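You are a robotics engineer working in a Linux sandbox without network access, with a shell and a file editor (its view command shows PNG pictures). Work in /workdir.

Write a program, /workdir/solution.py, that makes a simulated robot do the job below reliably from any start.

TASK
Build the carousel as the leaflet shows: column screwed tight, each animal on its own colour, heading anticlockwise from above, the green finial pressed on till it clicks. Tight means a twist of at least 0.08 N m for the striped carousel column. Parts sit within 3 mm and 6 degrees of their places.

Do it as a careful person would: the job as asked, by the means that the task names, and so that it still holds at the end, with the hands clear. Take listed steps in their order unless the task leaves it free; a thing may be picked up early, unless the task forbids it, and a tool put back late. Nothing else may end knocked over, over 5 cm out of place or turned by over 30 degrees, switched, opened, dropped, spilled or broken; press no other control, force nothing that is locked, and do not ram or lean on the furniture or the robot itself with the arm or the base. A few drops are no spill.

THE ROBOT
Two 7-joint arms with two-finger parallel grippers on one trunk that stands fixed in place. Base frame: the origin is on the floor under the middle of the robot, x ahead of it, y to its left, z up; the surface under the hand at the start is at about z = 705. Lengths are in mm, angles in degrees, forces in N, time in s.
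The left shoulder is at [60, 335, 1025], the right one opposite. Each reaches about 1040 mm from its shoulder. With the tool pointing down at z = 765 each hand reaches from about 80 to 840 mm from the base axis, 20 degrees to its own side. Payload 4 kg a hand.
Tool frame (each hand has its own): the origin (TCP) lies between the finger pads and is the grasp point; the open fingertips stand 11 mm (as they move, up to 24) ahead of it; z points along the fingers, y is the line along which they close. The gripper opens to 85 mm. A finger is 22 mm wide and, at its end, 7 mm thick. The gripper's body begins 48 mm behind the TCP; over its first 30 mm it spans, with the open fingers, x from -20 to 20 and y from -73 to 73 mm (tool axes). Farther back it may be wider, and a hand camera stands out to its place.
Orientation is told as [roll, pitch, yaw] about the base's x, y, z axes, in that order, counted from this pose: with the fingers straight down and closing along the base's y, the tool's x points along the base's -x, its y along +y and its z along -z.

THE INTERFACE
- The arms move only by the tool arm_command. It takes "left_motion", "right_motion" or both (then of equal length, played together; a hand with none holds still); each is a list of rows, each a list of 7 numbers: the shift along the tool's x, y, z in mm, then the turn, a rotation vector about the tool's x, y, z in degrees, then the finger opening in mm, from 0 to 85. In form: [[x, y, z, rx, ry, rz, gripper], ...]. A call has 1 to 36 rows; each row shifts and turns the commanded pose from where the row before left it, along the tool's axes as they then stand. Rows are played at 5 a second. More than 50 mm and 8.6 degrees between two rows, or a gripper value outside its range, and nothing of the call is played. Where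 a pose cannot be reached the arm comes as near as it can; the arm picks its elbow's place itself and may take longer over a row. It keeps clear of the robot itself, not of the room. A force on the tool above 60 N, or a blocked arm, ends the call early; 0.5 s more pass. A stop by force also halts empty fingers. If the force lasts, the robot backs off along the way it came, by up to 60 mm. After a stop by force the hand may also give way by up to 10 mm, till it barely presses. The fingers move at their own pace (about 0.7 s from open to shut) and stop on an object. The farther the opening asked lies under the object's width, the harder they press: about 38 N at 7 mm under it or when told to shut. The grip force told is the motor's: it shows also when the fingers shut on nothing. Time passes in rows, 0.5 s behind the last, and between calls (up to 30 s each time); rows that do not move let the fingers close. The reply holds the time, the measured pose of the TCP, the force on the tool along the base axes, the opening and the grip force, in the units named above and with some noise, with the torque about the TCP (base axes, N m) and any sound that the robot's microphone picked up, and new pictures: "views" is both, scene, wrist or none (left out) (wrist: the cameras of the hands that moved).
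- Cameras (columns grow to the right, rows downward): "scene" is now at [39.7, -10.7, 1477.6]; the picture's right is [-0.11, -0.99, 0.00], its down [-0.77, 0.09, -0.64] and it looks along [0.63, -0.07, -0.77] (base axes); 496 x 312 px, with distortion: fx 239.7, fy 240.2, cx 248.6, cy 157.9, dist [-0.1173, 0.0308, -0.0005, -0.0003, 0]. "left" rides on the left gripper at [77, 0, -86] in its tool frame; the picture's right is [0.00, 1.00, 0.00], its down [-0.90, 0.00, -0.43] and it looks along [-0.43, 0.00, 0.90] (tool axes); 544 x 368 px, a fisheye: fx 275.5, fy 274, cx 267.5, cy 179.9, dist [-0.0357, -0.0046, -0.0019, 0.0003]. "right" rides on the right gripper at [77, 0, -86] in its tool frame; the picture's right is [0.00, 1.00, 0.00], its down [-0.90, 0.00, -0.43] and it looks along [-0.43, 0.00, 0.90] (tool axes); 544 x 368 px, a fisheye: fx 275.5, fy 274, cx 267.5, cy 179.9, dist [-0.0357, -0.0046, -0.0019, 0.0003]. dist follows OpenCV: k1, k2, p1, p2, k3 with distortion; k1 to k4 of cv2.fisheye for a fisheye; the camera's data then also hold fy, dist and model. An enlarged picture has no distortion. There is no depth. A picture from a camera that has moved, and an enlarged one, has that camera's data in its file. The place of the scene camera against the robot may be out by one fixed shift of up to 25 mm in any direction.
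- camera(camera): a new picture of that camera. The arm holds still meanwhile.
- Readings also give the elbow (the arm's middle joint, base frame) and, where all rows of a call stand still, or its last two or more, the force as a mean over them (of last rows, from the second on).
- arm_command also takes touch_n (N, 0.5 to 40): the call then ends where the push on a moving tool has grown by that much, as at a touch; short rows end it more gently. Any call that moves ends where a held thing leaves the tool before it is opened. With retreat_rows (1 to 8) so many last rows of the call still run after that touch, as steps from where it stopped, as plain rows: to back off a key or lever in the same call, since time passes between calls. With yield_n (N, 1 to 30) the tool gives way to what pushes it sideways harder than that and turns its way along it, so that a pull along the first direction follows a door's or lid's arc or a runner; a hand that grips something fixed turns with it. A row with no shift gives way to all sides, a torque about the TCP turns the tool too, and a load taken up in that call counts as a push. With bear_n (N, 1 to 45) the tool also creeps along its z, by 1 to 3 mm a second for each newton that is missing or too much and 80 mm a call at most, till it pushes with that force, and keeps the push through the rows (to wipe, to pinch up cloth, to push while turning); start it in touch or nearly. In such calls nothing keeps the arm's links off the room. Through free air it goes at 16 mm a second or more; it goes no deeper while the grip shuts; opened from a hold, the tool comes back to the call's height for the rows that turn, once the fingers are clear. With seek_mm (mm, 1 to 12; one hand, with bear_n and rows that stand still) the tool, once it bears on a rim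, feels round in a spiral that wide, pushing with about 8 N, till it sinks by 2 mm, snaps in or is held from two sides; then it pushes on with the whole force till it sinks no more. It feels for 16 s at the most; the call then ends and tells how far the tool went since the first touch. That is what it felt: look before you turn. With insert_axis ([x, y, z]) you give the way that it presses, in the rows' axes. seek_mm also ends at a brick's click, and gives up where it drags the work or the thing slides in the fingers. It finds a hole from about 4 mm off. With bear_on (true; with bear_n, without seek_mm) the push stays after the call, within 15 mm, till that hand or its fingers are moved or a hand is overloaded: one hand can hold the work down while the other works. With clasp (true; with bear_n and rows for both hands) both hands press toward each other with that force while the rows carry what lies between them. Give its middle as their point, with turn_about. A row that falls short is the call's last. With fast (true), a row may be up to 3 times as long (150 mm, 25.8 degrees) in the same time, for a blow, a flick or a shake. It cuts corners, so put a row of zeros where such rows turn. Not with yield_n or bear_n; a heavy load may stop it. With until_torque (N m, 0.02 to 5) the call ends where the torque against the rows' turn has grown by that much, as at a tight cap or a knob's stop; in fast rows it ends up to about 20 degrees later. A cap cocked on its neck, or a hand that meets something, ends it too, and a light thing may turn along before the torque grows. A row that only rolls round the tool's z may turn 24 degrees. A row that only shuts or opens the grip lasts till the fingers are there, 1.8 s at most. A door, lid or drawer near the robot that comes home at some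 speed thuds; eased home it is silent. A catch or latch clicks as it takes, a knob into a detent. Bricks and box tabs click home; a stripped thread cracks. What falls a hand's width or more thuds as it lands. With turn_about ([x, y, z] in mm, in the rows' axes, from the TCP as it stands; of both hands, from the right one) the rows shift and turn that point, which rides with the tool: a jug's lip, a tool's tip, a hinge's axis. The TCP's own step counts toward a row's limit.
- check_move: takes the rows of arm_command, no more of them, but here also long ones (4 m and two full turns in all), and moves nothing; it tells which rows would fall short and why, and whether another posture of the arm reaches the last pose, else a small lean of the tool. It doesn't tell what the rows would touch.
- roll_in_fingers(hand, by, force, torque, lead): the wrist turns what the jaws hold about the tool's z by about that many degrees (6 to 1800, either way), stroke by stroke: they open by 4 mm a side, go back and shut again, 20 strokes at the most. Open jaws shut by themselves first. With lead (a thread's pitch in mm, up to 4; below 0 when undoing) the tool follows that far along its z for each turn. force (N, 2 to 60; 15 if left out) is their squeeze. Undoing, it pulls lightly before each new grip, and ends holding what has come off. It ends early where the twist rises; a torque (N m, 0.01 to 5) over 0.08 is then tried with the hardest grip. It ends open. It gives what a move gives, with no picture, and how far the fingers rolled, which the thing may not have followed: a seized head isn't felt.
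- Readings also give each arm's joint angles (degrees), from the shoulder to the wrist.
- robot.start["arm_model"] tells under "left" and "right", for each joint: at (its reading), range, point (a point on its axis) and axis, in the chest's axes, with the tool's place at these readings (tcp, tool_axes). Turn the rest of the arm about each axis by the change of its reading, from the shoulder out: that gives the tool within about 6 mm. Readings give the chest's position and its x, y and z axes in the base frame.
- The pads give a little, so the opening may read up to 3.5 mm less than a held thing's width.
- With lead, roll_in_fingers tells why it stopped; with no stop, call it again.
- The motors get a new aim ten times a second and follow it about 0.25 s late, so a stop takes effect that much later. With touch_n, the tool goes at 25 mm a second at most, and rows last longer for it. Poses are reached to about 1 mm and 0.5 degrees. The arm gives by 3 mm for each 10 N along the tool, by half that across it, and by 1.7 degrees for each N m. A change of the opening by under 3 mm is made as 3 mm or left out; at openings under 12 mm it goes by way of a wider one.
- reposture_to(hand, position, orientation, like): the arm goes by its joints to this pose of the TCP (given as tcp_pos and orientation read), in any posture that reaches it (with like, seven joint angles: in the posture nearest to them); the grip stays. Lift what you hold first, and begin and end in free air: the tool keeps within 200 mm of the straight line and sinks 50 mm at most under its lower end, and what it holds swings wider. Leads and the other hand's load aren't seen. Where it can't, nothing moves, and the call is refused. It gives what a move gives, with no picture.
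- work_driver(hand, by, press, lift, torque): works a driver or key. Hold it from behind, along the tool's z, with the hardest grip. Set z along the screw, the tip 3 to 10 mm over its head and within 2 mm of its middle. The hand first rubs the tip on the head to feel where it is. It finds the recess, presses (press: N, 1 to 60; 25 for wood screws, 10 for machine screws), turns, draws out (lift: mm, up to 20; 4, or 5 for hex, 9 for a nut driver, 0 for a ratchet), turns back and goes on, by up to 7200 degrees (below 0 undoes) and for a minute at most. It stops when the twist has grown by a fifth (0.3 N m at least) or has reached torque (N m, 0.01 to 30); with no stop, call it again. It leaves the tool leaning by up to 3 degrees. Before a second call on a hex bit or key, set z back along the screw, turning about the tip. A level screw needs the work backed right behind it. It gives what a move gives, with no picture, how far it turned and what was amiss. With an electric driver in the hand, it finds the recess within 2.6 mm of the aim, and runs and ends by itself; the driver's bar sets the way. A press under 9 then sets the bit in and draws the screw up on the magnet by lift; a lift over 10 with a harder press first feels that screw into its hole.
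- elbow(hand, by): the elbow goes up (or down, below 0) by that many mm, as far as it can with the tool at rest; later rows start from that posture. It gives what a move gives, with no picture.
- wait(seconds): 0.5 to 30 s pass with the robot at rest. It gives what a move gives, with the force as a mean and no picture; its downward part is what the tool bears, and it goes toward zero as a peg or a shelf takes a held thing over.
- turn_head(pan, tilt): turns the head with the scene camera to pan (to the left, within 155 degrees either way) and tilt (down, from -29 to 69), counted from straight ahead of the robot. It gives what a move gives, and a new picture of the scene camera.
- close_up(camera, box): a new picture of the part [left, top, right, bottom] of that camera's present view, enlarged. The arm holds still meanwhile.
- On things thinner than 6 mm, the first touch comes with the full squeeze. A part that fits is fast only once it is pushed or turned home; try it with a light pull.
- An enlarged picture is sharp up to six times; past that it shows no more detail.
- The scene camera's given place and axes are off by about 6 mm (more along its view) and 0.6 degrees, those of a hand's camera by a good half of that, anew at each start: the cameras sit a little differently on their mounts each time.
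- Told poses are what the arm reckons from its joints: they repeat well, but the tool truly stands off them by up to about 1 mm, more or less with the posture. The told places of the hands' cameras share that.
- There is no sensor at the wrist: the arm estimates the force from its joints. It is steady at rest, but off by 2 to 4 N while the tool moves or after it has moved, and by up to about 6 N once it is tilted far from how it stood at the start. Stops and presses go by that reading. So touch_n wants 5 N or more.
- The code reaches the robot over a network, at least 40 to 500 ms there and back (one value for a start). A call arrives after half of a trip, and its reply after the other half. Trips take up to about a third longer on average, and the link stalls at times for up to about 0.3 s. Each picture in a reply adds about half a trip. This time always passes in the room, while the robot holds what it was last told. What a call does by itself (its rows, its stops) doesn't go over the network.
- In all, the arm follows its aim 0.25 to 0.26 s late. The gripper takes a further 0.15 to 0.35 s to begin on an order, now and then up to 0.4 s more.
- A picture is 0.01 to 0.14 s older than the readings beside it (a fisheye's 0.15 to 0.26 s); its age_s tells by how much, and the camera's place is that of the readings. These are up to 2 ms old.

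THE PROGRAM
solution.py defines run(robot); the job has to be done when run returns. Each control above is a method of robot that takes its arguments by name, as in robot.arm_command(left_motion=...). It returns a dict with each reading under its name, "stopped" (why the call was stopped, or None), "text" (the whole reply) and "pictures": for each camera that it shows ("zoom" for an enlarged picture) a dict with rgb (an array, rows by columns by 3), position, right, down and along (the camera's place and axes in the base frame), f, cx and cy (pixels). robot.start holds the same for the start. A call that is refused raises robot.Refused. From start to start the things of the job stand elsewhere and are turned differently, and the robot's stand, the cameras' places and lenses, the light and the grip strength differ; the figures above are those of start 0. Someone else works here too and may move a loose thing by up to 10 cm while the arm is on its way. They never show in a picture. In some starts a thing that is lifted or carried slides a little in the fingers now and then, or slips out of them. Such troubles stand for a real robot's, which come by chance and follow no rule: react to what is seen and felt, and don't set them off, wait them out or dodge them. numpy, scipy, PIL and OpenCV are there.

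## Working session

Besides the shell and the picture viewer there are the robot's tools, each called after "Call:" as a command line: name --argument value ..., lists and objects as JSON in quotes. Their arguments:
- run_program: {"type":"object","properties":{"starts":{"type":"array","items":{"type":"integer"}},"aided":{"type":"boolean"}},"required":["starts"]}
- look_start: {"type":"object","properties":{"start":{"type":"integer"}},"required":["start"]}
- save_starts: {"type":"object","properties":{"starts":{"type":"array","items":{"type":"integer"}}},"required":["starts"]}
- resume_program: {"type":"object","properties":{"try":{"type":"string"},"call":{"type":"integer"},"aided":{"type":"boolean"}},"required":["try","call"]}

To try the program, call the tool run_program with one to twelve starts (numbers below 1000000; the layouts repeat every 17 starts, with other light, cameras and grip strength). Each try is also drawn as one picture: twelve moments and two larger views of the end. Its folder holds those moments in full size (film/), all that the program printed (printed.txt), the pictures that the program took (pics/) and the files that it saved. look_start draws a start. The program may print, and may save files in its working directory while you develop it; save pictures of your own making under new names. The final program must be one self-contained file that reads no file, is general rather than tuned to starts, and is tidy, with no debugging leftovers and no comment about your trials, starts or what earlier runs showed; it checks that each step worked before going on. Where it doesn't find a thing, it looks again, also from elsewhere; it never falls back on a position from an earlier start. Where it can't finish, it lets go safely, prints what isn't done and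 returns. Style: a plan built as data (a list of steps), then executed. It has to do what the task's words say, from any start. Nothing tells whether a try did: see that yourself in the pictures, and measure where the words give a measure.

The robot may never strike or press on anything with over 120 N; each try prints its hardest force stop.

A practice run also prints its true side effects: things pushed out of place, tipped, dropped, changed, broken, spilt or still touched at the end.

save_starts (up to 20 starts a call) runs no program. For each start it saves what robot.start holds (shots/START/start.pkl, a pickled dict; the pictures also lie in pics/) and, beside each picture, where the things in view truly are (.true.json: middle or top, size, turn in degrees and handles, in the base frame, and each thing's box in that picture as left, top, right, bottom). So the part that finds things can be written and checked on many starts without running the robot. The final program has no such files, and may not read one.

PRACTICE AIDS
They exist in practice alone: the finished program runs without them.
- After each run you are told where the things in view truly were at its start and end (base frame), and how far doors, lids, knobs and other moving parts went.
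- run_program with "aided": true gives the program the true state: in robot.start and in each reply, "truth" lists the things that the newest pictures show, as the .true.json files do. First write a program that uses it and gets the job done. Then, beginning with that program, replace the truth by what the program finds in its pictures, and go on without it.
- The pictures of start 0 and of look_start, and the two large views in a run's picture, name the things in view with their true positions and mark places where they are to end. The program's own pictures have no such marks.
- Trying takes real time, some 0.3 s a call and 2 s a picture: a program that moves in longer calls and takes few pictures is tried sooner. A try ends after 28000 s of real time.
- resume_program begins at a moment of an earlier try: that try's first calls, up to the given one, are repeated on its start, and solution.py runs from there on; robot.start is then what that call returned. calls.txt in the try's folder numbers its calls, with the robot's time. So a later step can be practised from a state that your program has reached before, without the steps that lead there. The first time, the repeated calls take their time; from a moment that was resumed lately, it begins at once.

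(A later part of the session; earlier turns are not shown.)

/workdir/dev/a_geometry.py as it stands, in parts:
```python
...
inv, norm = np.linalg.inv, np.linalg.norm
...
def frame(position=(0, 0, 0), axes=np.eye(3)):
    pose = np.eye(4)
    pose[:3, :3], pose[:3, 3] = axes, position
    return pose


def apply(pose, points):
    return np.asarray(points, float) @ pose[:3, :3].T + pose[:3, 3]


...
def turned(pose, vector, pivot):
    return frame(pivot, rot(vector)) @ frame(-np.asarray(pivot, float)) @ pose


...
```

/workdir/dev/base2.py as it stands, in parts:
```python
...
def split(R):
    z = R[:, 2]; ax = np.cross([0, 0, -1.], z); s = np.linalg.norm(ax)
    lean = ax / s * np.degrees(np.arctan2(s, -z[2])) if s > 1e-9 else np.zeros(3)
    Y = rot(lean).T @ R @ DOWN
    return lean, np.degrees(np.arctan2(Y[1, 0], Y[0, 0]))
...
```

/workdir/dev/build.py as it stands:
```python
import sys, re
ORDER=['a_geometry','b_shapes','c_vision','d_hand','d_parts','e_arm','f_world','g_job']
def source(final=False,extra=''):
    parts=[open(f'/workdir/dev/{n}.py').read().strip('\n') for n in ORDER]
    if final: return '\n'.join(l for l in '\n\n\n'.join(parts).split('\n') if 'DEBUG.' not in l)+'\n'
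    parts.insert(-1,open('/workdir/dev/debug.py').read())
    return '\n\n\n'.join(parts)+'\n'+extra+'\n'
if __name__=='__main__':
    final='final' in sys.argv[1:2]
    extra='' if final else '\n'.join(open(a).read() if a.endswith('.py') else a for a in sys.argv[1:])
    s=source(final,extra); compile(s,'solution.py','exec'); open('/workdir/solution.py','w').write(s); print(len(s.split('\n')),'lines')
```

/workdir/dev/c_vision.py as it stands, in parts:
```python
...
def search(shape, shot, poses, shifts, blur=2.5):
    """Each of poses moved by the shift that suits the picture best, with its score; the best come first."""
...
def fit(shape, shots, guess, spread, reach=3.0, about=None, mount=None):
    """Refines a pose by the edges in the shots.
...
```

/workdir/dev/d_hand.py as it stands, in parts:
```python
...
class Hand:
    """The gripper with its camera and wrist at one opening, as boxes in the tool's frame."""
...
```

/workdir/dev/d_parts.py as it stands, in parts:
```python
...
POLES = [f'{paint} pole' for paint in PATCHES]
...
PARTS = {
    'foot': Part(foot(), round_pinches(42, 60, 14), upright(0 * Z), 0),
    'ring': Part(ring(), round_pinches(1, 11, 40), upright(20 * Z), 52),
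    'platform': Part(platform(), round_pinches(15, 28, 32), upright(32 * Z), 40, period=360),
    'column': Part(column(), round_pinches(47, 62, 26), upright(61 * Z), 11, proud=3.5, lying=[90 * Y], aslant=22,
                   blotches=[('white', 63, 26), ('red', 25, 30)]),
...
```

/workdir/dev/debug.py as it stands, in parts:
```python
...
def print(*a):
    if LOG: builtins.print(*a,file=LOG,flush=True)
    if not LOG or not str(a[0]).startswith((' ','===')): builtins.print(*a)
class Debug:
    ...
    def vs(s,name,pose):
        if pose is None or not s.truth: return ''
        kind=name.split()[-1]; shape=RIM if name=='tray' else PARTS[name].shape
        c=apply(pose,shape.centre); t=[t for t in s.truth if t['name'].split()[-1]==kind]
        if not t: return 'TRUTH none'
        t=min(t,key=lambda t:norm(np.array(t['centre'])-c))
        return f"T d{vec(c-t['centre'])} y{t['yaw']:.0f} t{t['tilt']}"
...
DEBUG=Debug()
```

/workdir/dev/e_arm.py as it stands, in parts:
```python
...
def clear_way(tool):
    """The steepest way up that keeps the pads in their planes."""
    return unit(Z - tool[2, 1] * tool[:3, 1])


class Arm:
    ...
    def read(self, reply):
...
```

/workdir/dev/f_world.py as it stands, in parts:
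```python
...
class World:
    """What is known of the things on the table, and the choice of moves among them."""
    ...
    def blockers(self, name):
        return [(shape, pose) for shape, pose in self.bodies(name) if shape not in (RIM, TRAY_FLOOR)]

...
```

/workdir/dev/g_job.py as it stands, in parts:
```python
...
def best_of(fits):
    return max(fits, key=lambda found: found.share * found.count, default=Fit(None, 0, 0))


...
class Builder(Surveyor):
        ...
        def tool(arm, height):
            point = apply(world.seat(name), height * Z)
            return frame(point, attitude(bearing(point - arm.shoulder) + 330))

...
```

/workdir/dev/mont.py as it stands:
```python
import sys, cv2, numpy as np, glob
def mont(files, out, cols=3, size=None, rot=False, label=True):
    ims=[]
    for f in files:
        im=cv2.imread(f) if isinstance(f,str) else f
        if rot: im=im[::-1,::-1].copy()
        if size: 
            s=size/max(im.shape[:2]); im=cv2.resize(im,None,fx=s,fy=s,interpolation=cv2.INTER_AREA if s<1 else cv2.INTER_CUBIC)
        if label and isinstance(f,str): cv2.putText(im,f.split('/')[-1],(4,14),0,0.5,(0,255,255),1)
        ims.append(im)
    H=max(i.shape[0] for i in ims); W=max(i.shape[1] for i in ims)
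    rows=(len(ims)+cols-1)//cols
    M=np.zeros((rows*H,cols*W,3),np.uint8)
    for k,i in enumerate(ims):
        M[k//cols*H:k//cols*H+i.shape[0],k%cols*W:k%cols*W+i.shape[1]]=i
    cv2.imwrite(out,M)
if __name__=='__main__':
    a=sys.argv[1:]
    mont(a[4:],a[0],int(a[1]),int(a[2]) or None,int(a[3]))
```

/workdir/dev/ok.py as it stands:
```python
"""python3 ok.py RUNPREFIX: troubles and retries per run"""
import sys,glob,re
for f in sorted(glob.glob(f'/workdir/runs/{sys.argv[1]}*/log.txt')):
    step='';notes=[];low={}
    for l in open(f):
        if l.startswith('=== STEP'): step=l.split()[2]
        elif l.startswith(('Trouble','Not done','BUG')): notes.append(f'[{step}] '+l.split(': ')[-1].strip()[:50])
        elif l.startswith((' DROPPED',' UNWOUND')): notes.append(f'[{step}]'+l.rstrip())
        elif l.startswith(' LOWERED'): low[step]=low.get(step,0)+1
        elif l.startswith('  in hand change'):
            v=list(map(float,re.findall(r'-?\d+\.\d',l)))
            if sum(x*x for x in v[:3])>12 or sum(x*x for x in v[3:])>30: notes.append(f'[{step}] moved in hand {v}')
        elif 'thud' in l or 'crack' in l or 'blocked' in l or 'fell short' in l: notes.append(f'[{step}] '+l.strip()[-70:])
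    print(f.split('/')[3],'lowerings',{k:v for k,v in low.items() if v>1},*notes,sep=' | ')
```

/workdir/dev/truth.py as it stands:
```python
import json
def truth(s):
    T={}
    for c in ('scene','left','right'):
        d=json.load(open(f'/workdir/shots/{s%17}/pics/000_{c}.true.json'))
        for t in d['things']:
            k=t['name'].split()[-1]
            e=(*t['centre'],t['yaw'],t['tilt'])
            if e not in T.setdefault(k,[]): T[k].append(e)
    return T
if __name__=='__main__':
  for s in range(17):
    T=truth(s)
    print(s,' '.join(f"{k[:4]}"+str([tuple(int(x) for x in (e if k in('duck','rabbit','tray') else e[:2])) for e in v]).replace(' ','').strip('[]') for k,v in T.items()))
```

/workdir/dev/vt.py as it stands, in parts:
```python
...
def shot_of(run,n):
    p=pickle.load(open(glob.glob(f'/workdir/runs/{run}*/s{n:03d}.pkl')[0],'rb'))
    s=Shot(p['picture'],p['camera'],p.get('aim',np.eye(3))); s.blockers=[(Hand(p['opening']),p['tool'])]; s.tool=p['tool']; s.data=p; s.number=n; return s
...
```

```bash
cd /workdir && for r in 019_start14 020_start4; do echo "## $r"; grep -n -B12 -A4 "slipped" runs/$r/log.txt | cut -c1-210; done; cd dev; python3 ok.py 028 | cut -c1-1500; python3 ok.py 029 | cut -c1-1500
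```

```text
## 019_start14
445-   #368 t609 r 1 (543.9,145.3,746.8) y-150 l0 F(0,2,-1) M0.1 o30.0 q69,-27
446-   #369 t610 r 2 (544.1,145.0,788.8) y-150 l0 F(0,-1,-4) M-0.12 o30.0 q73,-26
447- MOVE rabbit left cost 62 width 20 y-150 l0 y150 l0 STAGE cpu 103
448-   #370 t626 r 26 (369.3,-519.8,980.5) y160 l0 F(1,-0,-1) M0.03 o30.0 q63,6
449-   #371 t630 l 17 (575.9,142.5,838.5) y150 l0 F(-2,2,-1) M0.15 o40.5 q58,25
450- FIT rabbit measured [120] (559.8,155.5,711.3) y-149.6 t(0.1,0.0) 0.94 185  T d(-0.2,0.5,0.6) y-150 t0
451- MOVE rabbit left cost 129 width 58 y-55 l34 y63 l34 turn 0 cpu 105
452-   #373 t638 l 26 (572.3,175.2,792.8) y-55 l34 F(-0,-0,-2) M0.18 o71.2 q66,-73
453- FIT rabbit hover [121] (561.0,155.1,711.3) y-150.0 t(0.1,0.0) 0.98 208  T d(1.0,0.0,0.7) y-150 t0
454-   #375 t641 l 7 (560.3,166.4,747.1) y-55 l34 F(-0,1,-0) M0.26 o71.2 q62,-67 touch_n=9
455-   #376 t643 l 1 (560.5,166.6,747.4) y-55 l34 F(0,0,-1) M0.08 o58.5 q63,-67
456-   #377 t644 l 3 (559.9,166.2,782.5) y-55 l34 F(0,0,-1) M-0.21 o46.8 q64,-70 stopped in row 3 (left hand): the held thing left the tool; the commanded pose is now the measured one
457:Trouble with the rabbit on its colour: it slipped out of the fingers
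458-   #378 t651 l 28 (572.1,287.2,1023.8) y180 l22 F(-2,2,-0) M0.04 o84.8 q46,4
459- SPOTS rabbit 122 (554,150) 0.56
460- FIT rabbit spotted [123] (552.1,150.3,721.0) y-162.1 t(85.7,27.4) 0.94 165  T d(-0.2,0.0,0.0) y-162 t90
461- MOVE rabbit right cost 172 width 58 y-55 l37 y98 l55 turn 30 cpu 107
## 020_start4
76- FIT ring seated [36] (730.5,-154.0,726.1) y-0.0 t(0.8,1.0) 0.78 128  T d(-0.4,-0.1,1.1) y-99 t0
77-=== STEP 4 the platform on the ring call 64 t 135 cpu 19
78- MOVE platform left cost 61 width 32+13 y165 l20 y150 l20 turn 0 cpu 21
79-   #65 t142 l 16 (754.9,198.1,885.6) y164 l20 F(1,0,0) M-0.25 o49.6 q48,18
80- FIT platform measured [37] (769.9,191.8,712.0) y-30.4 t(0.1,0.1) 0.94 534  T d(-0.1,0.8,1.0) y-75 t0
81- MOVE platform left cost 61 width 32+13 y165 l20 y150 l20 turn 0 cpu 23
82-   #67 t148 l 9 (762.9,193.6,779.5) y165 l20 F(1,-1,0) M-0.06 o44.8 q36,19
83- FIT platform hover [38] (770.2,191.4,712.2) y-30.4 t(0.1,0.1) 0.95 468  T d(0.3,0.4,1.2) y-75 t0
84-   #69 t151 l 5 (763.0,193.2,754.3) y164 l20 F(-1,1,1) M-0.05 o44.8 q34,21 touch_n=9
85-   #70 t153 l 1 (763.1,193.3,754.5) y164 l20 F(-0,1,0) M-0.14 o32.0 q34,21
86-   #71 t154 l 3 (762.4,192.8,789.3) y164 l20 F(-0,1,-1) M-0.42 o32.0 q38,21
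87-   #72 t158 l 16 (633.6,-96.6,893.6) y150 l15 F(2,0,1) M-0.31 o0.0 q60,0 stopped in row 15 (left hand): the held thing left the tool; the commanded pose is now the measured one
88:Trouble with the platform on the ring: it slipped out of the fingers
89-   #73 t163 l 16 (567.4,292.5,1024.7) y180 l22 F(1,0,1) M-0.26 o85.2 q46,5
90- SPOTS platform 39
91- SPOTS platform 40 (582,-127) 0.06 (843,614) 0.02 (582,605) 0.02 (582,167) 0.01
92-   #76 t170 l 13 (369.7,519.3,979.9) y-160 l0 F(2,0,1) M-0.23 o85.2 q63,24
028_start22 | lowerings | {} | [3] DROPPED ring (622.3,-84.7,882.0) | [3] it slipped out of the fingers | [3] ring | [3] ring | [3] ring | [3] ring | [3] ring | [3] ring | [3] ring | [3] the ring on the axle; the platform on the ring; th
028_start23 | lowerings | {} | [3] DROPPED ring (602.2,-15.6,884.1) | [3]  (602.2,-15.6,910.3) y150 l0 F(-1,-0,0) M-0.02 o0.0 q78,-4 heard: thud | [3] it slipped out of the fingers | [3] ring | [3] ring | [3] ring | [3] ring | [3] ring | [3] ring | [3] ring | [3] the ring on the axle; the platform on the ring; th
028_start24 | lowerings | {'24': 2} | [3] DROPPED ring (659.4,-47.8,880.8) | [3] it slipped out of the fingers | [5] DROPPED column (704.1,36.5,790.1) | [5] it slipped out of the fingers | [14] DROPPED rabbit (660.6,-353.9,741.4) | [14] it slipped out of the fingers | [14] the rabbit is not where it was
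028_start25 | lowerings | {} | [3] DROPPED ring (592.4,36.7,885.8) | [3] it slipped out of the fingers | [3] ring | [3] ring | [3] ring | [3] ring | [3] ring | [3] ring | [3] ring | [3] the ring on the axle; the platform on the ring; th
028_start26 | lowerings | {} | [3] DROPPED ring (619.0,-43.1,881.7) | [3] it slipped out of the fingers | [3] ring | [3] ring | [3] ring | [3] ring | [3] ring | [3] ring | [3] ring | [3] the ring on the axle; the platform on the ring; th
029_start27 | lowerings | {'9': 24} | [9] DROPPED blue pole (688.6,-174.4,899.8) | [9] it slipped out of the fingers | [9] the blue pole is not as it was | [9] moved in hand [1.4, -0.0, -4.0, -0.3, -0.5, 0.0] | [9] moved in hand [-0.2, 0.4, 7.0, 0.4, 0.1, -0.0] | [9] moved in hand [-1.0, -0.3, -3.4, -0.5, 0.3, -0.0] | [9] the blue pole does not go on | [9] moved in hand [1.0, -0.3, 3.5, 0.2, -0.3, -0.0] | [9] the blue pole does not go on | [10] DROPPED pink pole (785.9,-292.4,839.0) | [10] it slipped out of the fingers | [10] no grasp takes the pink pole to its place | [10] no grasp takes the pink pole to its place | [10] no grasp takes the pink pole to its place | [11] DROPPED dog (633.1,123.3,806.6) | [11] 6,119.0,842.6) y169 l25 F(0,1,-1) M-0.06 o0.0 q22,-6 heard: thud, thud | [11] it slipped out of the fingers | [11] dog | [11] dog | [11] dog | [12] the duck is not as it was | [12] the duck is not where it was | [12] DROPPED duck (629.3,-174.4,885.8) | [12] it slipped out of the fingers | [12] no grasp takes the duck to its place | [24] DROPPED finial (639.4,-129.9,988.6) | [24] -130.1,1017.0) y-161 l1 F(-2,0,-0) M0.05 o0.0 q90,-1 heard: thud, thud | [24] it slipped out of the fingers | [24] finial | [24] finial | [24] finial | [24] the finial on the spindle; the finial pressed home
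029_start28 | lowerings | {'24': 2} | [5] moved in hand [-0.8, 0.0, -5.0, 0.2, -0.1, 0.0] | [8] DROPPED yellow pole (659.4,-151.3,834.3) | [8] it slipped out of the fingers | [8] no grasp takes the yellow pole to its place | [8] no grasp takes the yellow pole to its place | [8] no grasp takes the yellow pole to its place | [10] DROPPED pink pole (628.0,-64.7,836.8) | [10] it slipped out of the fingers | [10] the fingers did not shut on the pink pole as they  | [10] e held thing left the tool; the commanded pose is now the measured one | [10] it slipped out of the fingers | [10] no grasp takes the pink pole to its place | [11] the pink pole does not show | [11] the pink pole does not show | [11] the pink pole does not show | [11] the pink pole does not show | [21] UNWOUND [-56.6  11.5 -30.3 100.4   6.4  69.6   4.4] | [23] DROPPED canopy (708.7,-282.8,892.0) | [23] it slipped out of the fingers | [24] DROPPED finial (620.7,-7.2,931.0) | [24] it slipped out of the fingers
029_start29 | lowerings | {} | [8] DROPPED yellow pole (583.1,-171.5,846.3) | [8] it slipped out of the fingers | [8] the fingers did not shut on the yellow pole as the | [8] no grasp takes the yellow pole to its place | [8] no grasp takes the yellow pole to its place | [9] DROPPED blue pole (637.9,-166.3,876.0) | [9] it slipped out of the fingers | [10] DROPPED pink pole (604.5,-220.3,817.1) | [10] it slipped out of the fingers | [10] no grasp takes the pink pole to its place | [10] no grasp takes the pink pole to its place | [10] no grasp takes the pink pole to its place | [13] DROPPED fish (586.2,-77.2,895.7) | [13] it slipped out of the fingers | [13] the blue pole does not show | [13] the blue pole does not show | [13] the blue pole does not show | [21] the blue pole does not show | [21] the blue pole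 does not show | [21] the blue pole does not show | [21] the blue pole does not show | [23] DROPPED canopy (668.5,-320.9,843.8) | [23] it slipped out of the fingers | [24] DROPPED finial (585.0,-113.4,998.1) | [24]  (585.3,-113.1,1025.4) y-150 l0 F(2,1,0) M0.04 o0.0 q86,-1 heard: thud | [24] it slipped out of the fingers
```

```bash
cd /workdir/dev && for p in 015 017 019 020 022 023 025; do python3 ok.py $p | cut -c1-420; done
```

```text
015_start4 | lowerings | {}
015_start8 | lowerings | {}
017_start0 | lowerings | {'11': 2} | [8] moved in hand [-1.6, 1.0, -4.5, -0.1, 1.0, -0.0] | [9] moved in hand [-1.0, 0.3, -4.2, 0.0, 1.0, 0.0] | [13] the fish on its colour; the rabbit on its colour; 
017_start9 | lowerings | {'20': 5} | [8] moved in hand [-0.4, 0.5, -4.2, 0.2, 0.6, -0.1] | [9] moved in hand [-0.1, -0.7, -4.2, -0.8, 0.3, -0.0]
019_start11 | lowerings | {'24': 2}
019_start14 | lowerings | {'24': 3} | [14] it slipped out of the fingers
019_start4 | lowerings | {} | [3] no grasp takes the ring to its place | [3] no grasp takes the ring to its place | [3] no grasp takes the ring to its place | [3] no grasp takes the ring to its place | [3] no grasp takes the ring to its place | [3] no grasp takes the ring to its place | [3] no grasp takes the ring to its place | [3] no grasp takes the ring to its place | [3] the ring on the axle; the platform on the 
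019_start8 | lowerings | {'5': 3}
020_start1 | lowerings | {'24': 3} | [5] moved in hand [-0.6, 0.3, -12.9, -0.0, -0.0, -0.0] | [12] the duck is not as it was | [12] the duck is not where it was
020_start2 | lowerings | {} | [7] moved in hand [-7.3, 1.3, -20.2, 1.2, 5.0, -0.4] | [7] the red pole does not sit right | [7] no grasp takes the red pole to its place | [7] no grasp takes the red pole to its place | [7] no grasp takes the red pole to its place | [7] no grasp takes the red pole to its place | [7] no grasp takes the red pole to its place | [7] no grasp takes the red pole to its place | [7] no grasp ta
020_start3 | lowerings | {}
020_start4 | lowerings | {'24': 10} | [4] it slipped out of the fingers | [13] moved in hand [0.4, 0.3, 3.6, 0.2, -0.4, 0.3]
022_start2 | lowerings | {'24': 6}
022_start5 | lowerings | {} | [12] the duck is not as it was | [12] the duck is not where it was
022_start6 | lowerings | {'24': 4} | [3] the ring is not as it was | [3] the ring is not where it was
023_start10 | lowerings | {'24': 9}
023_start12 | lowerings | {'24': 3} | [3] the ring is not as it was
023_start13 | lowerings | {}
023_start7 | lowerings | {} | [13] the fish is not as it was | [13] the fish is not where it was
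025_start15 | lowerings | {'14': 2}
025_start16 | lowerings | {} | [5] moved in hand [-0.5, 0.9, -19.2, 0.2, 0.1, -0.0] | [13] moved in hand [0.8, 0.7, 9.9, -5.1, 3.9, 0.4] | [13] the fish can not be brought to its place in this g | [13] the fish can not be brought to its place in this g | [13] BUG Traceback (most recent call last): | [13] can't multiply sequence by non-int of type 'numpy. | [13] the fish can not be brought to its place in this g | [13
025_start17 | lowerings | {'24': 2} | [24] the finial is not as it was | [24] the finial is not where it was
025_start18 | lowerings | {}
025_start20 | lowerings | {}
025_start21 | lowerings | {'4': 2}
```

```bash
cd /workdir/runs && grep -n "LOST\|DROPPED" 029_start2*/log.txt | cut -c1-260; echo; grep -n "FIT .*pole \(spotted\|measured\)\| MOVE .*pole\|FIT duck spotted" 029_start2*/log.txt | grep -v "t(-\?0\.[0-9],-\?0\.[0-9])" | awk 'NR<70' | cut -c9-170
```

```text
029_start27/log.txt:310: DROPPED blue pole (688.6,-174.4,899.8)
029_start27/log.txt:574:LOST blue pole carousel pole (692,-158,790) t1 carousel pole (693,-83,790) t1 carousel pole (630,-85,839) t2 carousel pole (810,-295,761) t0
029_start27/log.txt:591: DROPPED pink pole (785.9,-292.4,839.0)
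029_start27/log.txt:606:LOST pink pole carousel pole (692,-159,790) t0 carousel pole (693,-84,790) t0 carousel pole (776,-96,709) t90 carousel pole (867,-291,723) t107
029_start27/log.txt:643: DROPPED dog (633.1,123.3,806.6)
029_start27/log.txt:937:LOST dog carousel dog (592,399,10) t90
029_start27/log.txt:981: DROPPED duck (629.3,-174.4,885.8)
029_start27/log.txt:988:LOST duck carousel duck (699,-230,721) t80
029_start27/log.txt:1037: DROPPED finial (639.4,-129.9,988.6)
029_start27/log.txt:1245:LOST finial carousel finial (-676,-1346,11) t81
029_start28/log.txt:289: DROPPED yellow pole (659.4,-151.3,834.3)
029_start28/log.txt:304:LOST yellow pole carousel pole (723,-65,790) t3 carousel pole (641,-223,715) t90 carousel pole (713,-176,761) t0 carousel pole (763,-179,761) t0
029_start28/log.txt:338: DROPPED pink pole (628.0,-64.7,836.8)
029_start28/log.txt:371:LOST pink pole carousel pole (722,-67,790) t0 carousel pole (641,-223,715) t90 carousel pole (675,28,790) t3 carousel pole (682,-58,755) t90
029_start28/log.txt:413:LOST dog carousel dog (595,351,732) t0
029_start28/log.txt:484: DROPPED canopy (708.7,-282.8,892.0)
029_start28/log.txt:522: DROPPED finial (620.7,-7.2,931.0)
029_start29/log.txt:287: DROPPED yellow pole (583.1,-171.5,846.3)
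029_start29/log.txt:315:LOST yellow pole carousel pole (626,-156,790) t0 carousel pole (645,-366,715) t90 carousel pole (660,-295,761) t0 carousel pole (710,-295,761) t0
029_start29/log.txt:326: DROPPED blue pole (637.9,-166.3,876.0)
029_start29/log.txt:366: DROPPED pink pole (604.5,-220.3,817.1)
029_start29/log.txt:384:LOST pink pole carousel pole (626,-159,790) t2 carousel pole (645,-366,715) t90 carousel pole (575,-64,790) t0 carousel pole (625,-203,709) t90
029_start29/log.txt:421: DROPPED fish (586.2,-77.2,895.7)
029_start29/log.txt:478:LOST fish carousel fish (646,4,908) t25
029_start29/log.txt:548:LOST blue pole carousel pole (626,-156,790) t0 carousel pole (645,-366,715) t90 carousel pole (552,6,719) t77 carousel pole (625,-203,709) t90
029_start29/log.txt:560: DROPPED canopy (668.5,-320.9,843.8)
029_start29/log.txt:600: DROPPED finial (585.0,-113.4,998.1)

t27/log.txt:25: FIT duck spotted [15] (753.6,288.8,734.9) y-40.4 t(-68.4,58.3) 0.23 46  T d(120.1,686.9,4.0) y85 t0
t27/log.txt:36: FIT duck spotted [21] (754.7,310.7,735.1) y26.6 t(80.5,40.4) 0.25 49  T d(117.4,677.8,4.0) y85 t0
t27/log.txt:255: MOVE red pole right cost 1 width 8+13 y-180 l0 y178 l0 turn 0 cpu 35
t27/log.txt:258: MOVE red pole right cost 1 width 8+13 y180 l0 y178 l0 turn 0 cpu 36
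t27/log.txt:278: MOVE yellow pole right cost 3 width 8+13 y-180 l0 y-152 l0 turn 0 cpu 38
t27/log.txt:281: MOVE yellow pole right cost 3 width 8+13 y-180 l0 y-152 l0 turn 0 cpu 39
t27/log.txt:301: MOVE blue pole right cost 9 width 8+13 y-180 l0 y178 l0 turn 0 cpu 41
t27/log.txt:304: MOVE blue pole right cost 9 width 8+13 y-180 l0 y178 l0 turn 0 cpu 42
t27/log.txt:316: MOVE blue pole right cost 2 width 8+13 y-180 l1 y178 l0 turn 0 cpu 43
t27/log.txt:319: MOVE blue pole right cost 2 width 8+13 y-180 l0 y178 l0 turn 0 cpu 44
t27/log.txt:323: MOVE blue pole right cost 2 width 8+13 y-180 l0 y178 l0 turn 0 cpu 44
t27/log.txt:326: MOVE blue pole right cost 2 width 8+13 y-180 l0 y178 l0 turn 0 cpu 45
t27/log.txt:582: MOVE pink pole right cost 37 width 8+13 y45 l10 y-166 l10 turn 0 cpu 84
t27/log.txt:585: MOVE pink pole right cost 37 width 8+13 y45 l10 y-166 l10 turn 0 cpu 85
t27/log.txt:596: FIT pink pole spotted [161] (910.6,-275.5,715.0) y-160.6 t(30.0,-84.9) 0.98 208  T d(-3.5,-1.1,-8.0) y-64 t107
t27/log.txt:600: FIT pink pole spotted [163] (910.7,-275.5,715.0) y-160.5 t(30.0,-84.8) 0.97 208  T d(-3.4,-1.2,-8.0) y-64 t107
t27/log.txt:604: FIT pink pole spotted [165] (910.2,-275.7,715.0) y-160.5 t(30.1,-84.8) 0.96 204  T d(-3.9,-1.4,-8.0) y-64 t107
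t27/log.txt:986: FIT duck spotted [421] (712.7,-215.7,717.5) y137.4 t(77.2,-61.8) 0.7 108  T d(0.8,-0.1,-6.4) y142 t80
t28/log.txt:25: FIT duck spotted [15] (746.6,347.4,734.5) y-136.0 t(-64.7,-62.4) 0.24 51  T d(147.2,634.6,3.5) y72 t0
t28/log.txt:36: FIT duck spotted [21] (746.7,347.5,734.5) y-136.0 t(-64.7,-62.4) 0.23 49  T d(147.3,634.7,3.5) y72 t0
t28/log.txt:256: MOVE red pole right cost 19 width 8+13 y-168 l5 y164 l5 turn 0 cpu 41
t28/log.txt:259: MOVE red pole right cost 18 width 8+13 y-165 l5 y164 l5 turn 0 cpu 42
t28/log.txt:280: MOVE yellow pole right cost 48 width 8+13 y132 l15 y62 l15 turn 0 cpu 44
t28/log.txt:283: MOVE yellow pole right cost 48 width 8+13 y132 l15 y62 l15 turn 0 cpu 45
t28/log.txt:294: FIT yellow pole spotted [77] (593.3,-240.9,715.2) y18.6 t(-28.8,85.4) 0.99 268  T d(-0.3,-1.9,0.1) y-71 t90
t28/log.txt:298: FIT yellow pole spotted [79] (593.3,-240.9,715.1) y18.6 t(-28.8,85.3) 1.0 271  T d(-0.3,-2.0,0.1) y-71 t90
t28/log.txt:302: FIT yellow pole spotted [81] (593.4,-240.7,715.1) y18.6 t(-28.8,85.3) 0.99 269  T d(-0.3,-1.8,0.0) y-71 t90
t28/log.txt:306: MOVE blue pole right cost 14 width 8+13 y-168 l5 y-178 l5 turn 0 cpu 54
t28/log.txt:309: MOVE blue pole right cost 14 width 8+13 y-168 l5 y-178 l5 turn 0 cpu 55
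t28/log.txt:329: MOVE pink pole right cost 14 width 8+13 y-168 l5 y-150 l5 turn 0 cpu 57
t28/log.txt:332: MOVE pink pole right cost 14 width 8+13 y-168 l5 y-150 l5 turn 0 cpu 57
t28/log.txt:343: FIT pink pole spotted [92] (613.2,-38.8,709.0) y106.0 t(-86.5,-24.9) 1.0 273  T d(0.4,-1.7,-0.1) y16 t90
t28/log.txt:344: MOVE pink pole right cost 108 width 8+13 y-74 l0 y-150 l90 turn 0 cpu 61
t28/log.txt:346: FIT pink pole measured [93] (613.3,-39.1,709.0) y106.1 t(-86.5,-24.9) 0.99 275  T d(0.4,-2.0,-0.0) y16 t90
t28/log.txt:347: MOVE pink pole right cost 108 width 8+13 y-74 l0 y-150 l90 turn 0 cpu 63
t28/log.txt:354: MOVE pink pole left cost 110 width 8+13 y106 l0 y30 l90 turn 0 cpu 64
t28/log.txt:357: FIT pink pole measured [95] (624.2,-34.0,709.0) y106.1 t(-86.6,-25.0) 0.99 238  T d(-0.7,0.0,-0.1) y16 t90
t28/log.txt:358: MOVE pink pole left cost 111 width 8+13 y106 l0 y30 l90 turn 0 cpu 65
t28/log.txt:368: FIT pink pole spotted [98] (650.8,-30.0,754.9) y-40.3 t(58.3,68.6) 0.53 145  T d(6.9,-4.4,-0.1) y50 t90
t28/log.txt:369: FIT pink pole spotted [99] (720.8,-89.4,755.1) y139.8 t(-58.1,-68.8) 0.62 170  T d(0.6,0.8,0.1) y50 t90
t29/log.txt:25: FIT duck spotted [15] (671.6,251.2,740.7) y-31.1 t(-73.4,69.6) 0.3 42  T d(143.6,599.2,5.6) y-1 t0
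t29/log.txt:36: FIT duck spotted [21] (685.0,250.1,731.6) y-163.1 t(-73.2,-12.8) 0.25 43  T d(138.6,603.4,6.0) y-1 t0
t29/log.txt:255: MOVE red pole right cost 2 width 8+13 y180 l0 y164 l0 turn 0 cpu 32
t29/log.txt:258: MOVE red pole right cost 2 width 8+13 y180 l0 y164 l0 turn 0 cpu 33
t29/log.txt:278: MOVE yellow pole right cost 1 width 8+13 y180 l0 y-150 l0 turn 0 cpu 35
t29/log.txt:281: MOVE yellow pole right cost 1 width 8+13 y180 l0 y-150 l0 turn 0 cpu 35
t29/log.txt:292: FIT yellow pole spotted [74] (520.9,-355.0,715.0) y-4.5 t(7.0,89.7) 0.34 71  T d(-73.3,6.1,0.0) y86 t90
t29/log.txt:295: FIT yellow pole spotted [77] (694.4,-367.3,715.0) y176.3 t(-5.8,-89.8) 0.94 253  T d(0.5,0.9,-0.0) y86 t90
t29/log.txt:296: MOVE yellow pole right cost 170 width 8+7 y176 l0 y-45 l90 turn 0 cpu 45
t29/log.txt:298: FIT yellow pole measured [78] (693.8,-368.8,715.0) y176.3 t(-5.8,-90.0) 0.97 268  T d(-0.1,-0.6,-0.2) y86 t90
t29/log.txt:299: MOVE yellow pole right cost 167 width 8+7 y176 l0 y-30 l90 turn 0 cpu 47
t29/log.txt:306: MOVE yellow pole right cost 180 width 8+7 y-4 l0 y135 l90 turn 0 cpu 49
t29/log.txt:309: FIT yellow pole measured [80] (695.6,-369.0,714.8) y177.1 t(-4.6,-89.8) 0.98 249  T d(0.6,-0.5,-0.1) y87 t90
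t29/log.txt:313: FIT yellow pole spotted [82] (694.9,-369.0,714.9) y177.0 t(-4.7,-89.9) 0.98 251  T d(-0.0,-0.4,-0.1) y87 t90
t29/log.txt:317: MOVE blue pole right cost 2 width 8+13 y180 l0 y165 l0 turn 0 cpu 60
t29/log.txt:320: MOVE blue pole right cost 3 width 8+13 y-180 l0 y165 l0 turn 0 cpu 60
t29/log.txt:331: FIT blue pole spotted [86] (659.1,-301.1,711.0) y-0.3 t(-0.3,-2.0) 1.0 221  T d(-0.7,-3.9,-0.0) y57 t4
t29/log.txt:332: MOVE blue pole right cost 4 width 8+13 y180 l2 y165 l0 turn 0 cpu 64
t29/log.txt:334: FIT blue pole measured [87] (655.0,-294.5,711.0) y-0.3 t(3.2,0.1) 0.97 219  T d(-2.9,-0.3,-0.1) y57 t4
t29/log.txt:336: FIT blue pole measured [87, 88] (659.7,-295.7,712.0) y-1.6 t(2.3,-1.9) 0.79 358  T d(0.1,-0.8,0.9) y57 t4
t29/log.txt:337: MOVE blue pole right cost 5 width 8+13 y178 l3 y165 l0 turn 0 cpu 66
t29/log.txt:357: MOVE pink pole right cost 1 width 8+13 y180 l0 y-152 l0 turn 0 cpu 68
t29/log.txt:360: MOVE pink pole right cost 1 width 8+13 y180 l0 y-152 l0 turn 0 cpu 68
t29/log.txt:371: FIT pink pole spotted [98] (595.2,-362.3,715.0) y-2.9 t(4.6,89.9) 0.93 253  T d(0.1,1.1,-0.0) y87 t90
t29/log.txt:375: FIT pink pole spotted [100] (695.0,-369.6,715.1) y175.6 t(-6.9,-89.8) 0.76 208  T d(0.1,0.2,0.0) y87 t90
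t29/log.txt:376: MOVE pink pole right cost 121 width 8+13 y176 l0 y-47 l90 turn 0 cpu 76
t29/log.txt:378: FIT pink pole measured [101] (694.9,-368.8,715.0) y177.1 t(-4.6,-90.0) 0.96 259  T d(0.0,-0.3,-0.2) y87 t90
t29/log.txt:382: FIT pink pole spotted [103] (695.2,-369.0,715.0) y177.1 t(-4.6,-89.9) 0.98 259  T d(0.3,-0.4,-0.0) y87 t90
```

```bash
cd /workdir/dev && cat plan_lying.py t23.py vt.py ed.py; ls /workdir/runs/029_start27 | head -30 | tr '\n' ' '; head -c 600 /workdir/runs/029_start27/calls.txt
```

```text
import sys; sys.argv=sys.argv[:1]+sys.argv[1:]
from plan_test import *
b=setup(8); w=b.world
for n in ['ring','platform','column',*POLES]: w.loose.pop(n); w.built.append(n)
for name in sys.argv[1:]:
    old=w.loose[name]
    for side in (90,-90):
        for yaw in (148,238,328,58):
            w.loose[name]=w.rested(name,shifted(PARTS[name].rest(yaw*Z,side*X),[547,-455,715]))
            if name!='rabbit': w.loose['rabbit']=upright([700,-600,705])
            print(side,yaw,end=' ')
            try: b.choose(name)
            except Trouble as e: print(e)
    w.loose[name]=old
exec(open('/workdir/dev/vt.py').read())
import re,types
def ranked(run,n,name):
    shot=shot_of(run,n); world=World([types.SimpleNamespace(holds=None)]); world.__dict__.update(shot.data['world']); world.loose.pop(name,None)
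    me=types.SimpleNamespace(world=world); shape=PARTS[name].shape; y=shot.camera[1,3]
    shot.blockers=shot.blockers[:1]+world.blockers(name); (front,back),r=world.depth(),[]; t=time.time()
    for paint,height,size in PARTS[name].blotches:
        points=shot.spots(paint,(front,y-400,TABLE_Z+6+height),(back,y+400),size,20)
        for point in [place for point in points for place in world.landing(name,shot,point,height)][:10]:
            r+=Surveyor.guesses(me,name,shot,point,0.4*shape.radius+6,3*PARTS[name].coarse)[:1]
    r=sorted([g for g in r if not world.taken(name,g[1])],key=lambda g:-g[0])
    print(run,n,name,len(r),*[f'{vec(p[:3,3],0)} {v:.2f}' for v,p in r[:3]],f'{time.time()-t:.1f}s')
if __name__=='__main__':
    ranked('028_start22',34,'ring'); ranked('028_start25',35,'ring'); ranked('028_start25',34,'ring')
    for l in open('../runs/025_start18/log.txt'):
        m=re.match(r' SPOTS (\w+) (\d+) (\(.*)',l)
        if m: print('   old',m[3].strip()[:60]); ranked('025_start18',int(m[2]),m[1])
import sys, glob, pickle, time, os; sys.path.insert(0,'/workdir/dev'); os.chdir('/workdir/dev')
from build import source
from mont import mont
from truth import truth
exec(source())
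def shot_of(run,n):
    p=pickle.load(open(glob.glob(f'/workdir/runs/{run}*/s{n:03d}.pkl')[0],'rb'))
    s=Shot(p['picture'],p['camera'],p.get('aim',np.eye(3))); s.blockers=[(Hand(p['opening']),p['tool'])]; s.tool=p['tool']; s.data=p; s.number=n; return s
def bgr(s,k=1,gain=1.3): return overlay(s,[],k,gain)
def sub(f,a,b,n=1):
    f='/workdir/dev/'+f; s=open(f).read(); assert a in s,(f,a); assert n==0 or s.count(a)==1,(f,a,s.count(a)); open(f,'w').write(s.replace(a,b))
calls.txt f001_tray.jpg f003_platform.jpg f004_cal.jpg f005_cal.jpg f006_cal.jpg f007_cal.jpg f008_cal.jpg f009_cal.jpg f010_tray.jpg f012_ring.jpg f013_column.jpg f014_dog.jpg f015_duck.jpg f016_fish.jpg f017_rabbit.jpg f018_finial.jpg f020_foot.jpg f021_duck.jpg f022_rabbit.jpg f023_tray.jpg f025_canopy.jpg f026_cal.jpg f027_cal.jpg f028_cal.jpg f029_cal.jpg f030_cal.jpg f031_tray.jpg f033_duck.jpg f034_rabbit.jpg 1 6.8 s arm_command
2 13.2 s arm_command
3 13.3 s camera
4 14.2 s close_up
5 14.9 s close_up
6 19.3 s arm_command
7 19.4 s close_up
8 23.1 s arm_command
9 23.3 s close_up
10 26.6 s arm_command
11 26.7 s close_up
12 30.8 s arm_command
13 30.9 s close_up
14 34.8 s arm_command
15 34.9 s close_up
16 37.6 s arm_command
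17 37.7 s close_up
18 45.2 s arm_command
19 45.4 s camera
20 46.1 s close_up
21 46.4 s close_up
22 50.3 s close_up
23 51.2 s close_up
24 51.9 s close_up
25 52.8 s close_up
26 53.5 s close_up
27 54.2 s close_up
28 54.6 s camera
29 54.8 s close_up
30 55.4 s close_up
31 56.2 s close_up
```

```bash
cd /workdir/runs && sed -n 338,371p 029_start28/log.txt | cut -c1-200; sed -n 310,345p 029_start27/log.txt | cut -c1-170
```

```text
 DROPPED pink pole (628.0,-64.7,836.8)
   #287 t465 r 1 (627.1,-65.1,926.4) y-150 l5 F(0,0,-1) M0.17 o0.0 q73,-13
Trouble with the pink pole in its hole: it slipped out of the fingers
   #288 t469 r 11 (615.1,-66.5,1027.4) y-180 l22 F(-1,-1,-0) M0.1 o84.7 q63,-49
 SPOTS pink pole 91 (611,-38) 0.63 (611,-38) 0.63 (611,-38) 0.63 (692,-205) 0.55
 FIT pink pole spotted [92] (613.2,-38.8,709.0) y106.0 t(-86.5,-24.9) 1.0 273  T d(0.4,-1.7,-0.1) y16 t90
 MOVE pink pole right cost 108 width 8+13 y-74 l0 y-150 l90 turn 0 cpu 61
   #291 t479 r 24 (595.3,33.7,836.8) y-74 l0 F(0,1,-1) M0.21 o84.7 q77,51
 FIT pink pole measured [93] (613.3,-39.1,709.0) y106.1 t(-86.5,-24.9) 0.99 275  T d(0.4,-2.0,-0.0) y16 t90
 MOVE pink pole right cost 108 width 8+13 y-74 l0 y-150 l90 turn 0 cpu 63
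   #293 t483 r 8 (590.5,40.6,757.3) y-74 l0 F(0,1,0) M0.22 o21.1 q69,48
 FIT pink pole hover [94] (613.5,-39.2,709.0) y106.0 t(-86.5,-24.8) 0.97 268  T d(0.7,-2.1,0.0) y16 t90
   #295 t485 r 5 (590.4,40.1,732.4) y-74 l0 F(-0,0,0) M0.38 o21.1 q67,48 touch_n=9
   #296 t487 r 1 (591.4,40.0,736.4) y-74 l0 F(1,0,-0) M0.13 o0.0 q67,48 stopped in row 1 (right hand): the held thing left the tool; the commanded pose is now the measured one
   #297 t489 r 1 (591.4,39.9,737.1) y-74 l0 F(1,0,0) M0.09 o20.7 q67,48
Trouble with the pink pole in its hole: the fingers did not shut on the pink pole as they should
 MOVE pink pole left cost 110 width 8+13 y106 l0 y30 l90 turn 0 cpu 64
   #298 t496 r 27 (369.6,-519.3,978.6) y160 l0 F(0,2,0) M0.07 o20.7 q62,4
   #299 t500 l 20 (606.3,-11.2,830.3) y106 l0 F(-1,1,-1) M0.11 o36.3 q71,30
 FIT pink pole measured [95] (624.2,-34.0,709.0) y106.1 t(-86.6,-25.0) 0.99 238  T d(-0.7,0.0,-0.1) y16 t90
 MOVE pink pole left cost 111 width 8+13 y106 l0 y30 l90 turn 0 cpu 65
   #301 t505 l 9 (602.0,44.9,757.1) y106 l0 F(-0,0,-2) M0.02 o21.1 q57,30
 FIT pink pole hover [96] (624.4,-34.0,708.9) y106.1 t(-86.6,-25.0) 0.99 240  T d(-0.4,0.0,-0.2) y16 t90
   #303 t508 l 5 (601.7,45.1,731.5) y106 l0 F(0,0,-1) M0.18 o21.1 q55,30 touch_n=9
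   #304 t509 l 1 (601.7,45.0,731.7) y106 l0 F(-0,0,-1) M0.17 o8.1 q55,30
   #305 t511 l 3 (601.4,45.5,767.1) y106 l0 F(-1,0,-4) M-0.12 o7.8 q59,31
   #306 t513 l 23 (614.2,38.3,940.1) y94 l2 F(-1,1,-0) M0.07 o0.0 q80,46 heard: thud stopped in row 7 (left hand): the held thing left the tool; the commanded pose is now the measured one
Trouble with the pink pole in its hole: it slipped out of the fingers
   #307 t518 l 17 (600.0,40.3,1020.4) y-180 l22 F(-0,2,-2) M-0.3 o85.1 q58,-43
 SPOTS pink pole 97 (657,-35) 0.35 (640,-22) 0.34 (637,-18) 0.33 (722,-67) 0.31
 FIT pink pole spotted [98] (650.8,-30.0,754.9) y-40.3 t(58.3,68.6) 0.53 145  T d(6.9,-4.4,-0.1) y50 t90
 FIT pink pole spotted [99] (720.8,-89.4,755.1) y139.8 t(-58.1,-68.8) 0.62 170  T d(0.6,0.8,0.1) y50 t90
Trouble with the pink pole in its hole: no grasp takes the pink pole to its place
LOST pink pole carousel pole (722,-67,790) t0 carousel pole (641,-223,715) t90 carousel pole (675,28,790) t3 carousel pole (682,-58,755) t90
 DROPPED blue pole (688.6,-174.4,899.8)
   #266 t404 r 1 (688.3,-174.6,988.2) y179 l0 F(0,-0,-0) M-0.08 o0.0 q92,-19
Trouble with the blue pole in its hole: it slipped out of the fingers
   #267 t407 r 9 (676.3,-177.9,1022.0) y-180 l22 F(-0,-1,0) M-0.07 o85.1 q57,-27
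 SPOTS blue pole 79 (732,-304) 0.64 (708,-101) 0.24
 FIT blue pole spotted [80] (731.5,-303.2,711.0) y0.1 t(0.0,-0.8) 1.0 224  T d(0.8,-7.3,-20.0) y-91 t1
 MOVE blue pole right cost 2 width 8+13 y-180 l1 y178 l0 turn 0 cpu 43
   #270 t412 r 12 (729.8,-302.7,800.1) y-180 l1 F(-2,-1,-0) M0.01 o85.1 q69,-9
 FIT blue pole measured [81] (708.5,-295.3,711.4) y0.2 t(-0.2,0.0) 0.95 211  T d(-21.5,0.9,-19.6) y-91 t1
 MOVE blue pole right cost 2 width 8+13 y-180 l0 y178 l0 turn 0 cpu 44
   #272 t416 r 8 (709.2,-294.6,843.5) y-180 l0 F(0,-0,-0) M-0.04 o21.1 q72,-10
 FIT blue pole hover [82] (710.5,-298.0,711.4) y0.1 t(-0.3,0.0) 0.38 85  T d(-22.5,-1.8,-19.6) y-91 t2
Trouble with the blue pole in its hole: the blue pole is not as it was
 MOVE blue pole right cost 2 width 8+13 y-180 l0 y178 l0 turn 0 cpu 44
   #274 t418 r 7 (729.9,-298.8,884.3) y-180 l0 F(-2,-2,0) M-0.06 o21.1 q82,-8
 FIT blue pole measured [83] (723.5,-296.2,711.0) y0.0 t(-0.3,0.1) 0.95 208  T d(-9.4,0.1,-20.0) y-91 t2
 MOVE blue pole right cost 2 width 8+13 y-180 l0 y178 l0 turn 0 cpu 45
   #276 t421 r 7 (724.0,-295.2,842.9) y-180 l0 F(-1,2,0) M0.04 o21.1 q75,-10
 FIT blue pole hover [84] (724.3,-296.9,711.0) y-0.0 t(-0.3,0.1) 0.97 213  T d(-8.7,-0.6,-20.0) y-91 t2
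   #278 t424 r 7 (724.0,-296.7,800.2) y180 l1 F(-2,-1,2) M0.15 o21.1 q71,-10 touch_n=9
   #279 t425 r 1 (724.0,-296.6,801.5) y180 l1 F(-1,-0,0) M0.11 o8.1 q71,-10
   #280 t426 r 3 (723.9,-296.7,836.7) y180 l1 F(-2,1,-2) M-0.09 o8.1 q75,-10
   #281 t431 r 17 (632.8,-11.6,898.3) y177 l0 F(-1,-1,-0) M0.01 o8.1 q80,-38
 FIT platform seated [85] (654.8,-120.5,737.2) y-47.5 t(-0.0,-0.0) 0.9 461  T d(-0.2,0.5,0.2) y-93 t0
 FIT blue pole held [86] (632.5,-11.5,811.1) y-2.4 t(0.6,0.1) 0.96 110  T d(-9.4,-0.0,-16.9) y-115 t2
  in hand change (-1.1,-0.2,3.2) (0.4,0.4,0.0)
   #284 t434 r 8 (618.8,-80.7,860.4) y177 l1 F(-0,1,0) M0.12 o8.1 q68,-36
 FIT blue pole held [87] (618.5,-82.0,772.9) y-2.5 t(-0.8,0.1) 0.92 107  T d(-9.3,-0.3,-17.1) y-115 t2
  in hand change (0.2,-0.2,-0.3) (-0.7,-0.0,-0.0)
   #286 t437 r 5 (620.7,-80.9,820.6) y177 l1 F(-2,0,6) M-0.11 o8.1 q63,-36 touch_n=7
 LOWERED blue pole height -6.9 [1.68 0.91]
   #287 t438 r 2 (619.5,-80.8,858.9) y177 l0 F(0,0,-2) M0.09 o8.1 q68,-35
   #288 t440 r 8 (633.7,-12.2,899.4) y177 l0 F(-2,-1,0) M0.02 o8.1 q80,-38
 FIT platform seated [88] (655.0,-121.0,737.2) y-47.7 t(-0.0,-0.0) 0.9 462  T d(-0.0,0.0,0.2) y-93 t0
 FIT blue pole held [89] (633.6,-12.5,812.3) y-2.5 t(0.2,-0.0) 0.82 93  T d(-9.4,0.3,-16.7) y-115 t2
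  in hand change (-0.2,-0.2,0.4) (0.2,0.1,0.0)
```

```bash
cd /workdir/dev && cat t22.py; cat > t24.py <<'EOF'
exec(open('/workdir/dev/vt.py').read())
import re
def fit_held2(shape, shot, pose, tool):
    closing, up, pivot = tool[:3, 1], clear_way(tool), apply(tool, 15 * Z)
    pads = frame(pivot, np.stack([np.cross(closing, up), closing, up], 1))
    found = fit(shape, [shot], pose, [0.3, 0.6, 1, 0.7, 0.2, 1], about=pads)
    out=[found]
    for turns, spread, margin in (([0], [0.3, 0.6, 2, 0.7, 0.2, 1], 1), (range(-42, 43, 3), [3, 0.6, 3, 2, 3, 4], 1.3)):
        poses = [turned(pose, by * closing, pivot) for by in turns]
        guesses = search(shape, shot, poses, np.outer(np.arange(-21, 22, 1.5), up), blur=2)[:3]
        slid = best_of(fit(shape, [shot], guess, spread, about=pads) for _, guess in guesses)
        out.append(slid)
    return out
def case(run,n):
    shot=shot_of(run,n); d=shot.data; name=d['holds']; shape=PARTS[name].shape
    if name in POLES: shot.blockers.append((Hand(0),shot.tool))
    world=World([]); world.__dict__.update(d['world']); shot.blockers+=world.blockers(name)
    pose=shot.tool@d['held']; DEBUG.truth=d['truth']
    r=fit_held2(shape,shot,pose,shot.tool)
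    return name,pose,r
if __name__=='__main__':
  for n in (86,87,89):
    name,pose,r=case('029_start27',n)
    print(n,name,*[f'{f.share:.2f} {f.count} {DEBUG.vs(name,f.pose)} |' for f in r])
EOF
python3 t24.py
```

```text
exec(open('/workdir/dev/vt.py').read())
import re
SP=Shape([(0,0),(4.5,0),(4.5,1),(3,1),(3,9),(0,9)],'wood').outline(spacing=0.4)
ims=[]
for f in sorted(glob.glob('../runs/02[0-3]*/log.txt')):
    run=f.split('/')[2]; L=open(f).read().split('\n'); out=[]
    for i,l in enumerate(L):
        if l.startswith(' LOWERED finial'):
            j=max(k for k in range(i) if L[k].startswith(' FIT finial held'))
            n=int(re.search(r'\[(\d+)\]',L[j]).group(1)); s=shot_of(run+'/',n) if False else None
            p=pickle.load(open(f'/workdir/runs/{run}/s{n:03d}.pkl','rb'))
            s=Shot(p['picture'],p['camera'],p['aim']); s.blockers=[(Hand(p['opening']),p['tool']),(PARTS['finial'].shape,p['tool']@p['held'])]
            seat=p['world']['hub']@upright(161.5*Z)
            g=search(SP,s,[seat],grid(4,0.7),blur=1)[0][1]
            r=fit(SP,[s],g,[1.5,1.5,0.2,0.1,0.1,1],1.5)
            k=len(out); res=np.array(list(map(float,re.search(r'\[(.*)\]',l).group(1).split())))
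            at=seat[:2,3]+DITHERS[k%12][:2]+res
            A=p['tool'][:2,:2]
            out.append(f"h{l.split()[3]} sp{vec((r.pose-seat)[:2,3]@A)} {r.share:.2f}/{r.count} miss{vec((at-r.pose[:2,3])@A)}")
            if k==0:
                im=overlay(s,[(SP,r.pose)],2); u=(s.project(r.pose[:3,3])*2).astype(int); ims.append(cv2.copyMakeBorder(im,150,150,150,150,0)[u[1]+50:u[1]+290,u[0]+30:u[0]+270])
    print(run+'\n   '+'\n   '.join(out))
cv2.imwrite('../tmp/m.jpg',np.vstack([np.hstack(ims[:5]),np.hstack(ims[5:10])]))
86 blue pole 0.96 110 T d(-9.4,-0.0,-16.9) y-115 t2 | 0.96 108 T d(-8.9,-0.1,-14.7) y-115 t2 | 1.00 143 T d(-4.8,-0.0,-20.5) y-115 t2 |
87 blue pole 0.93 107 T d(-9.4,-0.4,-16.8) y-115 t2 | 0.92 105 T d(-9.1,-0.4,-15.7) y-115 t2 | 0.92 98 T d(-7.5,-0.3,-10.7) y-115 t2 |
89 blue pole 0.73 82 T d(-9.5,0.0,-16.3) y-115 t2 | 0.76 85 T d(-9.5,0.1,-16.4) y-115 t2 | 1.00 100 T d(-5.2,-0.1,-3.2) y-115 t2 |
```

```bash
cd /workdir/dev && cat > t25.py <<'EOF'
exec(open('/workdir/dev/t24.py').read().split("if __name__")[0])
def err(name,pose):
    s=DEBUG.vs(name,pose); m=re.search(r'd\((.*?)\)',s); return norm(np.array(m[1].split(','),float)) if m else np.nan
res=[]
for f in sorted(glob.glob(f'../runs/{sys.argv[1]}*/log.txt')):
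    run=f.split('/')[2]
    for l in open(f):
        m=re.match(r' FIT .* held \[(\d+)\]',l)
        if not m: continue
        name,pose,r=case(run,int(m[1]))
        old=new=r[0]
        for slid,margin in zip(r[1:],(1,1.3)):
            if slid.count>1.12*old.count and slid.share>margin*old.share: old=slid
            if slid.count*slid.share>1.15*margin**1.5*new.count*new.share and slid.share>margin*new.share: new=slid
        was=float(norm(np.array(re.search(r'T d\((.*?)\)',l)[1].split(','),float))) if 'T d' in l else np.nan
        e=(was,err(name,old.pose),err(name,new.pose)); res.append(e)
        if max(e)-min(e)>1 or max(e)>4: print(run,m[1],name,np.round(e,1),*[f'{x.share:.2f}/{x.count}/{err(name,x.pose):.1f}' for x in r if x.pose is not None],flush=True)
print(len(res),np.nanmean(res,0))
EOF
(timeout 560 python3 t25.py 02[23] > ../tmp/a.txt 2>&1 &) ; timeout 560 python3 t25.py 02[05] > ../tmp/b.txt 2>&1; sleep 5; cat ../tmp/a.txt ../tmp/b.txt
```

```text
Traceback (most recent call last):
  File "/workdir/dev/t25.py", line 17, in <module>
    if max(e)-min(e)>1 or max(e)>4: print(run,m[1],name,np.round(e,1),*[f'{x.share:.2f}/{x.count}/{err(name,x.pose):.1f}' for x in r if x.pose is not None],flush=True)
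                                    ~~~~~^^^^^^^^^^^^^^^^^^^^^^^^^^^^^^^^^^^^^^^^^^^^^^^^^^^^^^^^^^^^^^^^^^^^^^^^^^^^^^^^^^^^^^^^^^^^^^^^^^^^^^^^^^^^^^^^^^^^^^^^^^^^^^
TypeError: print() got an unexpected keyword argument 'flush'
```

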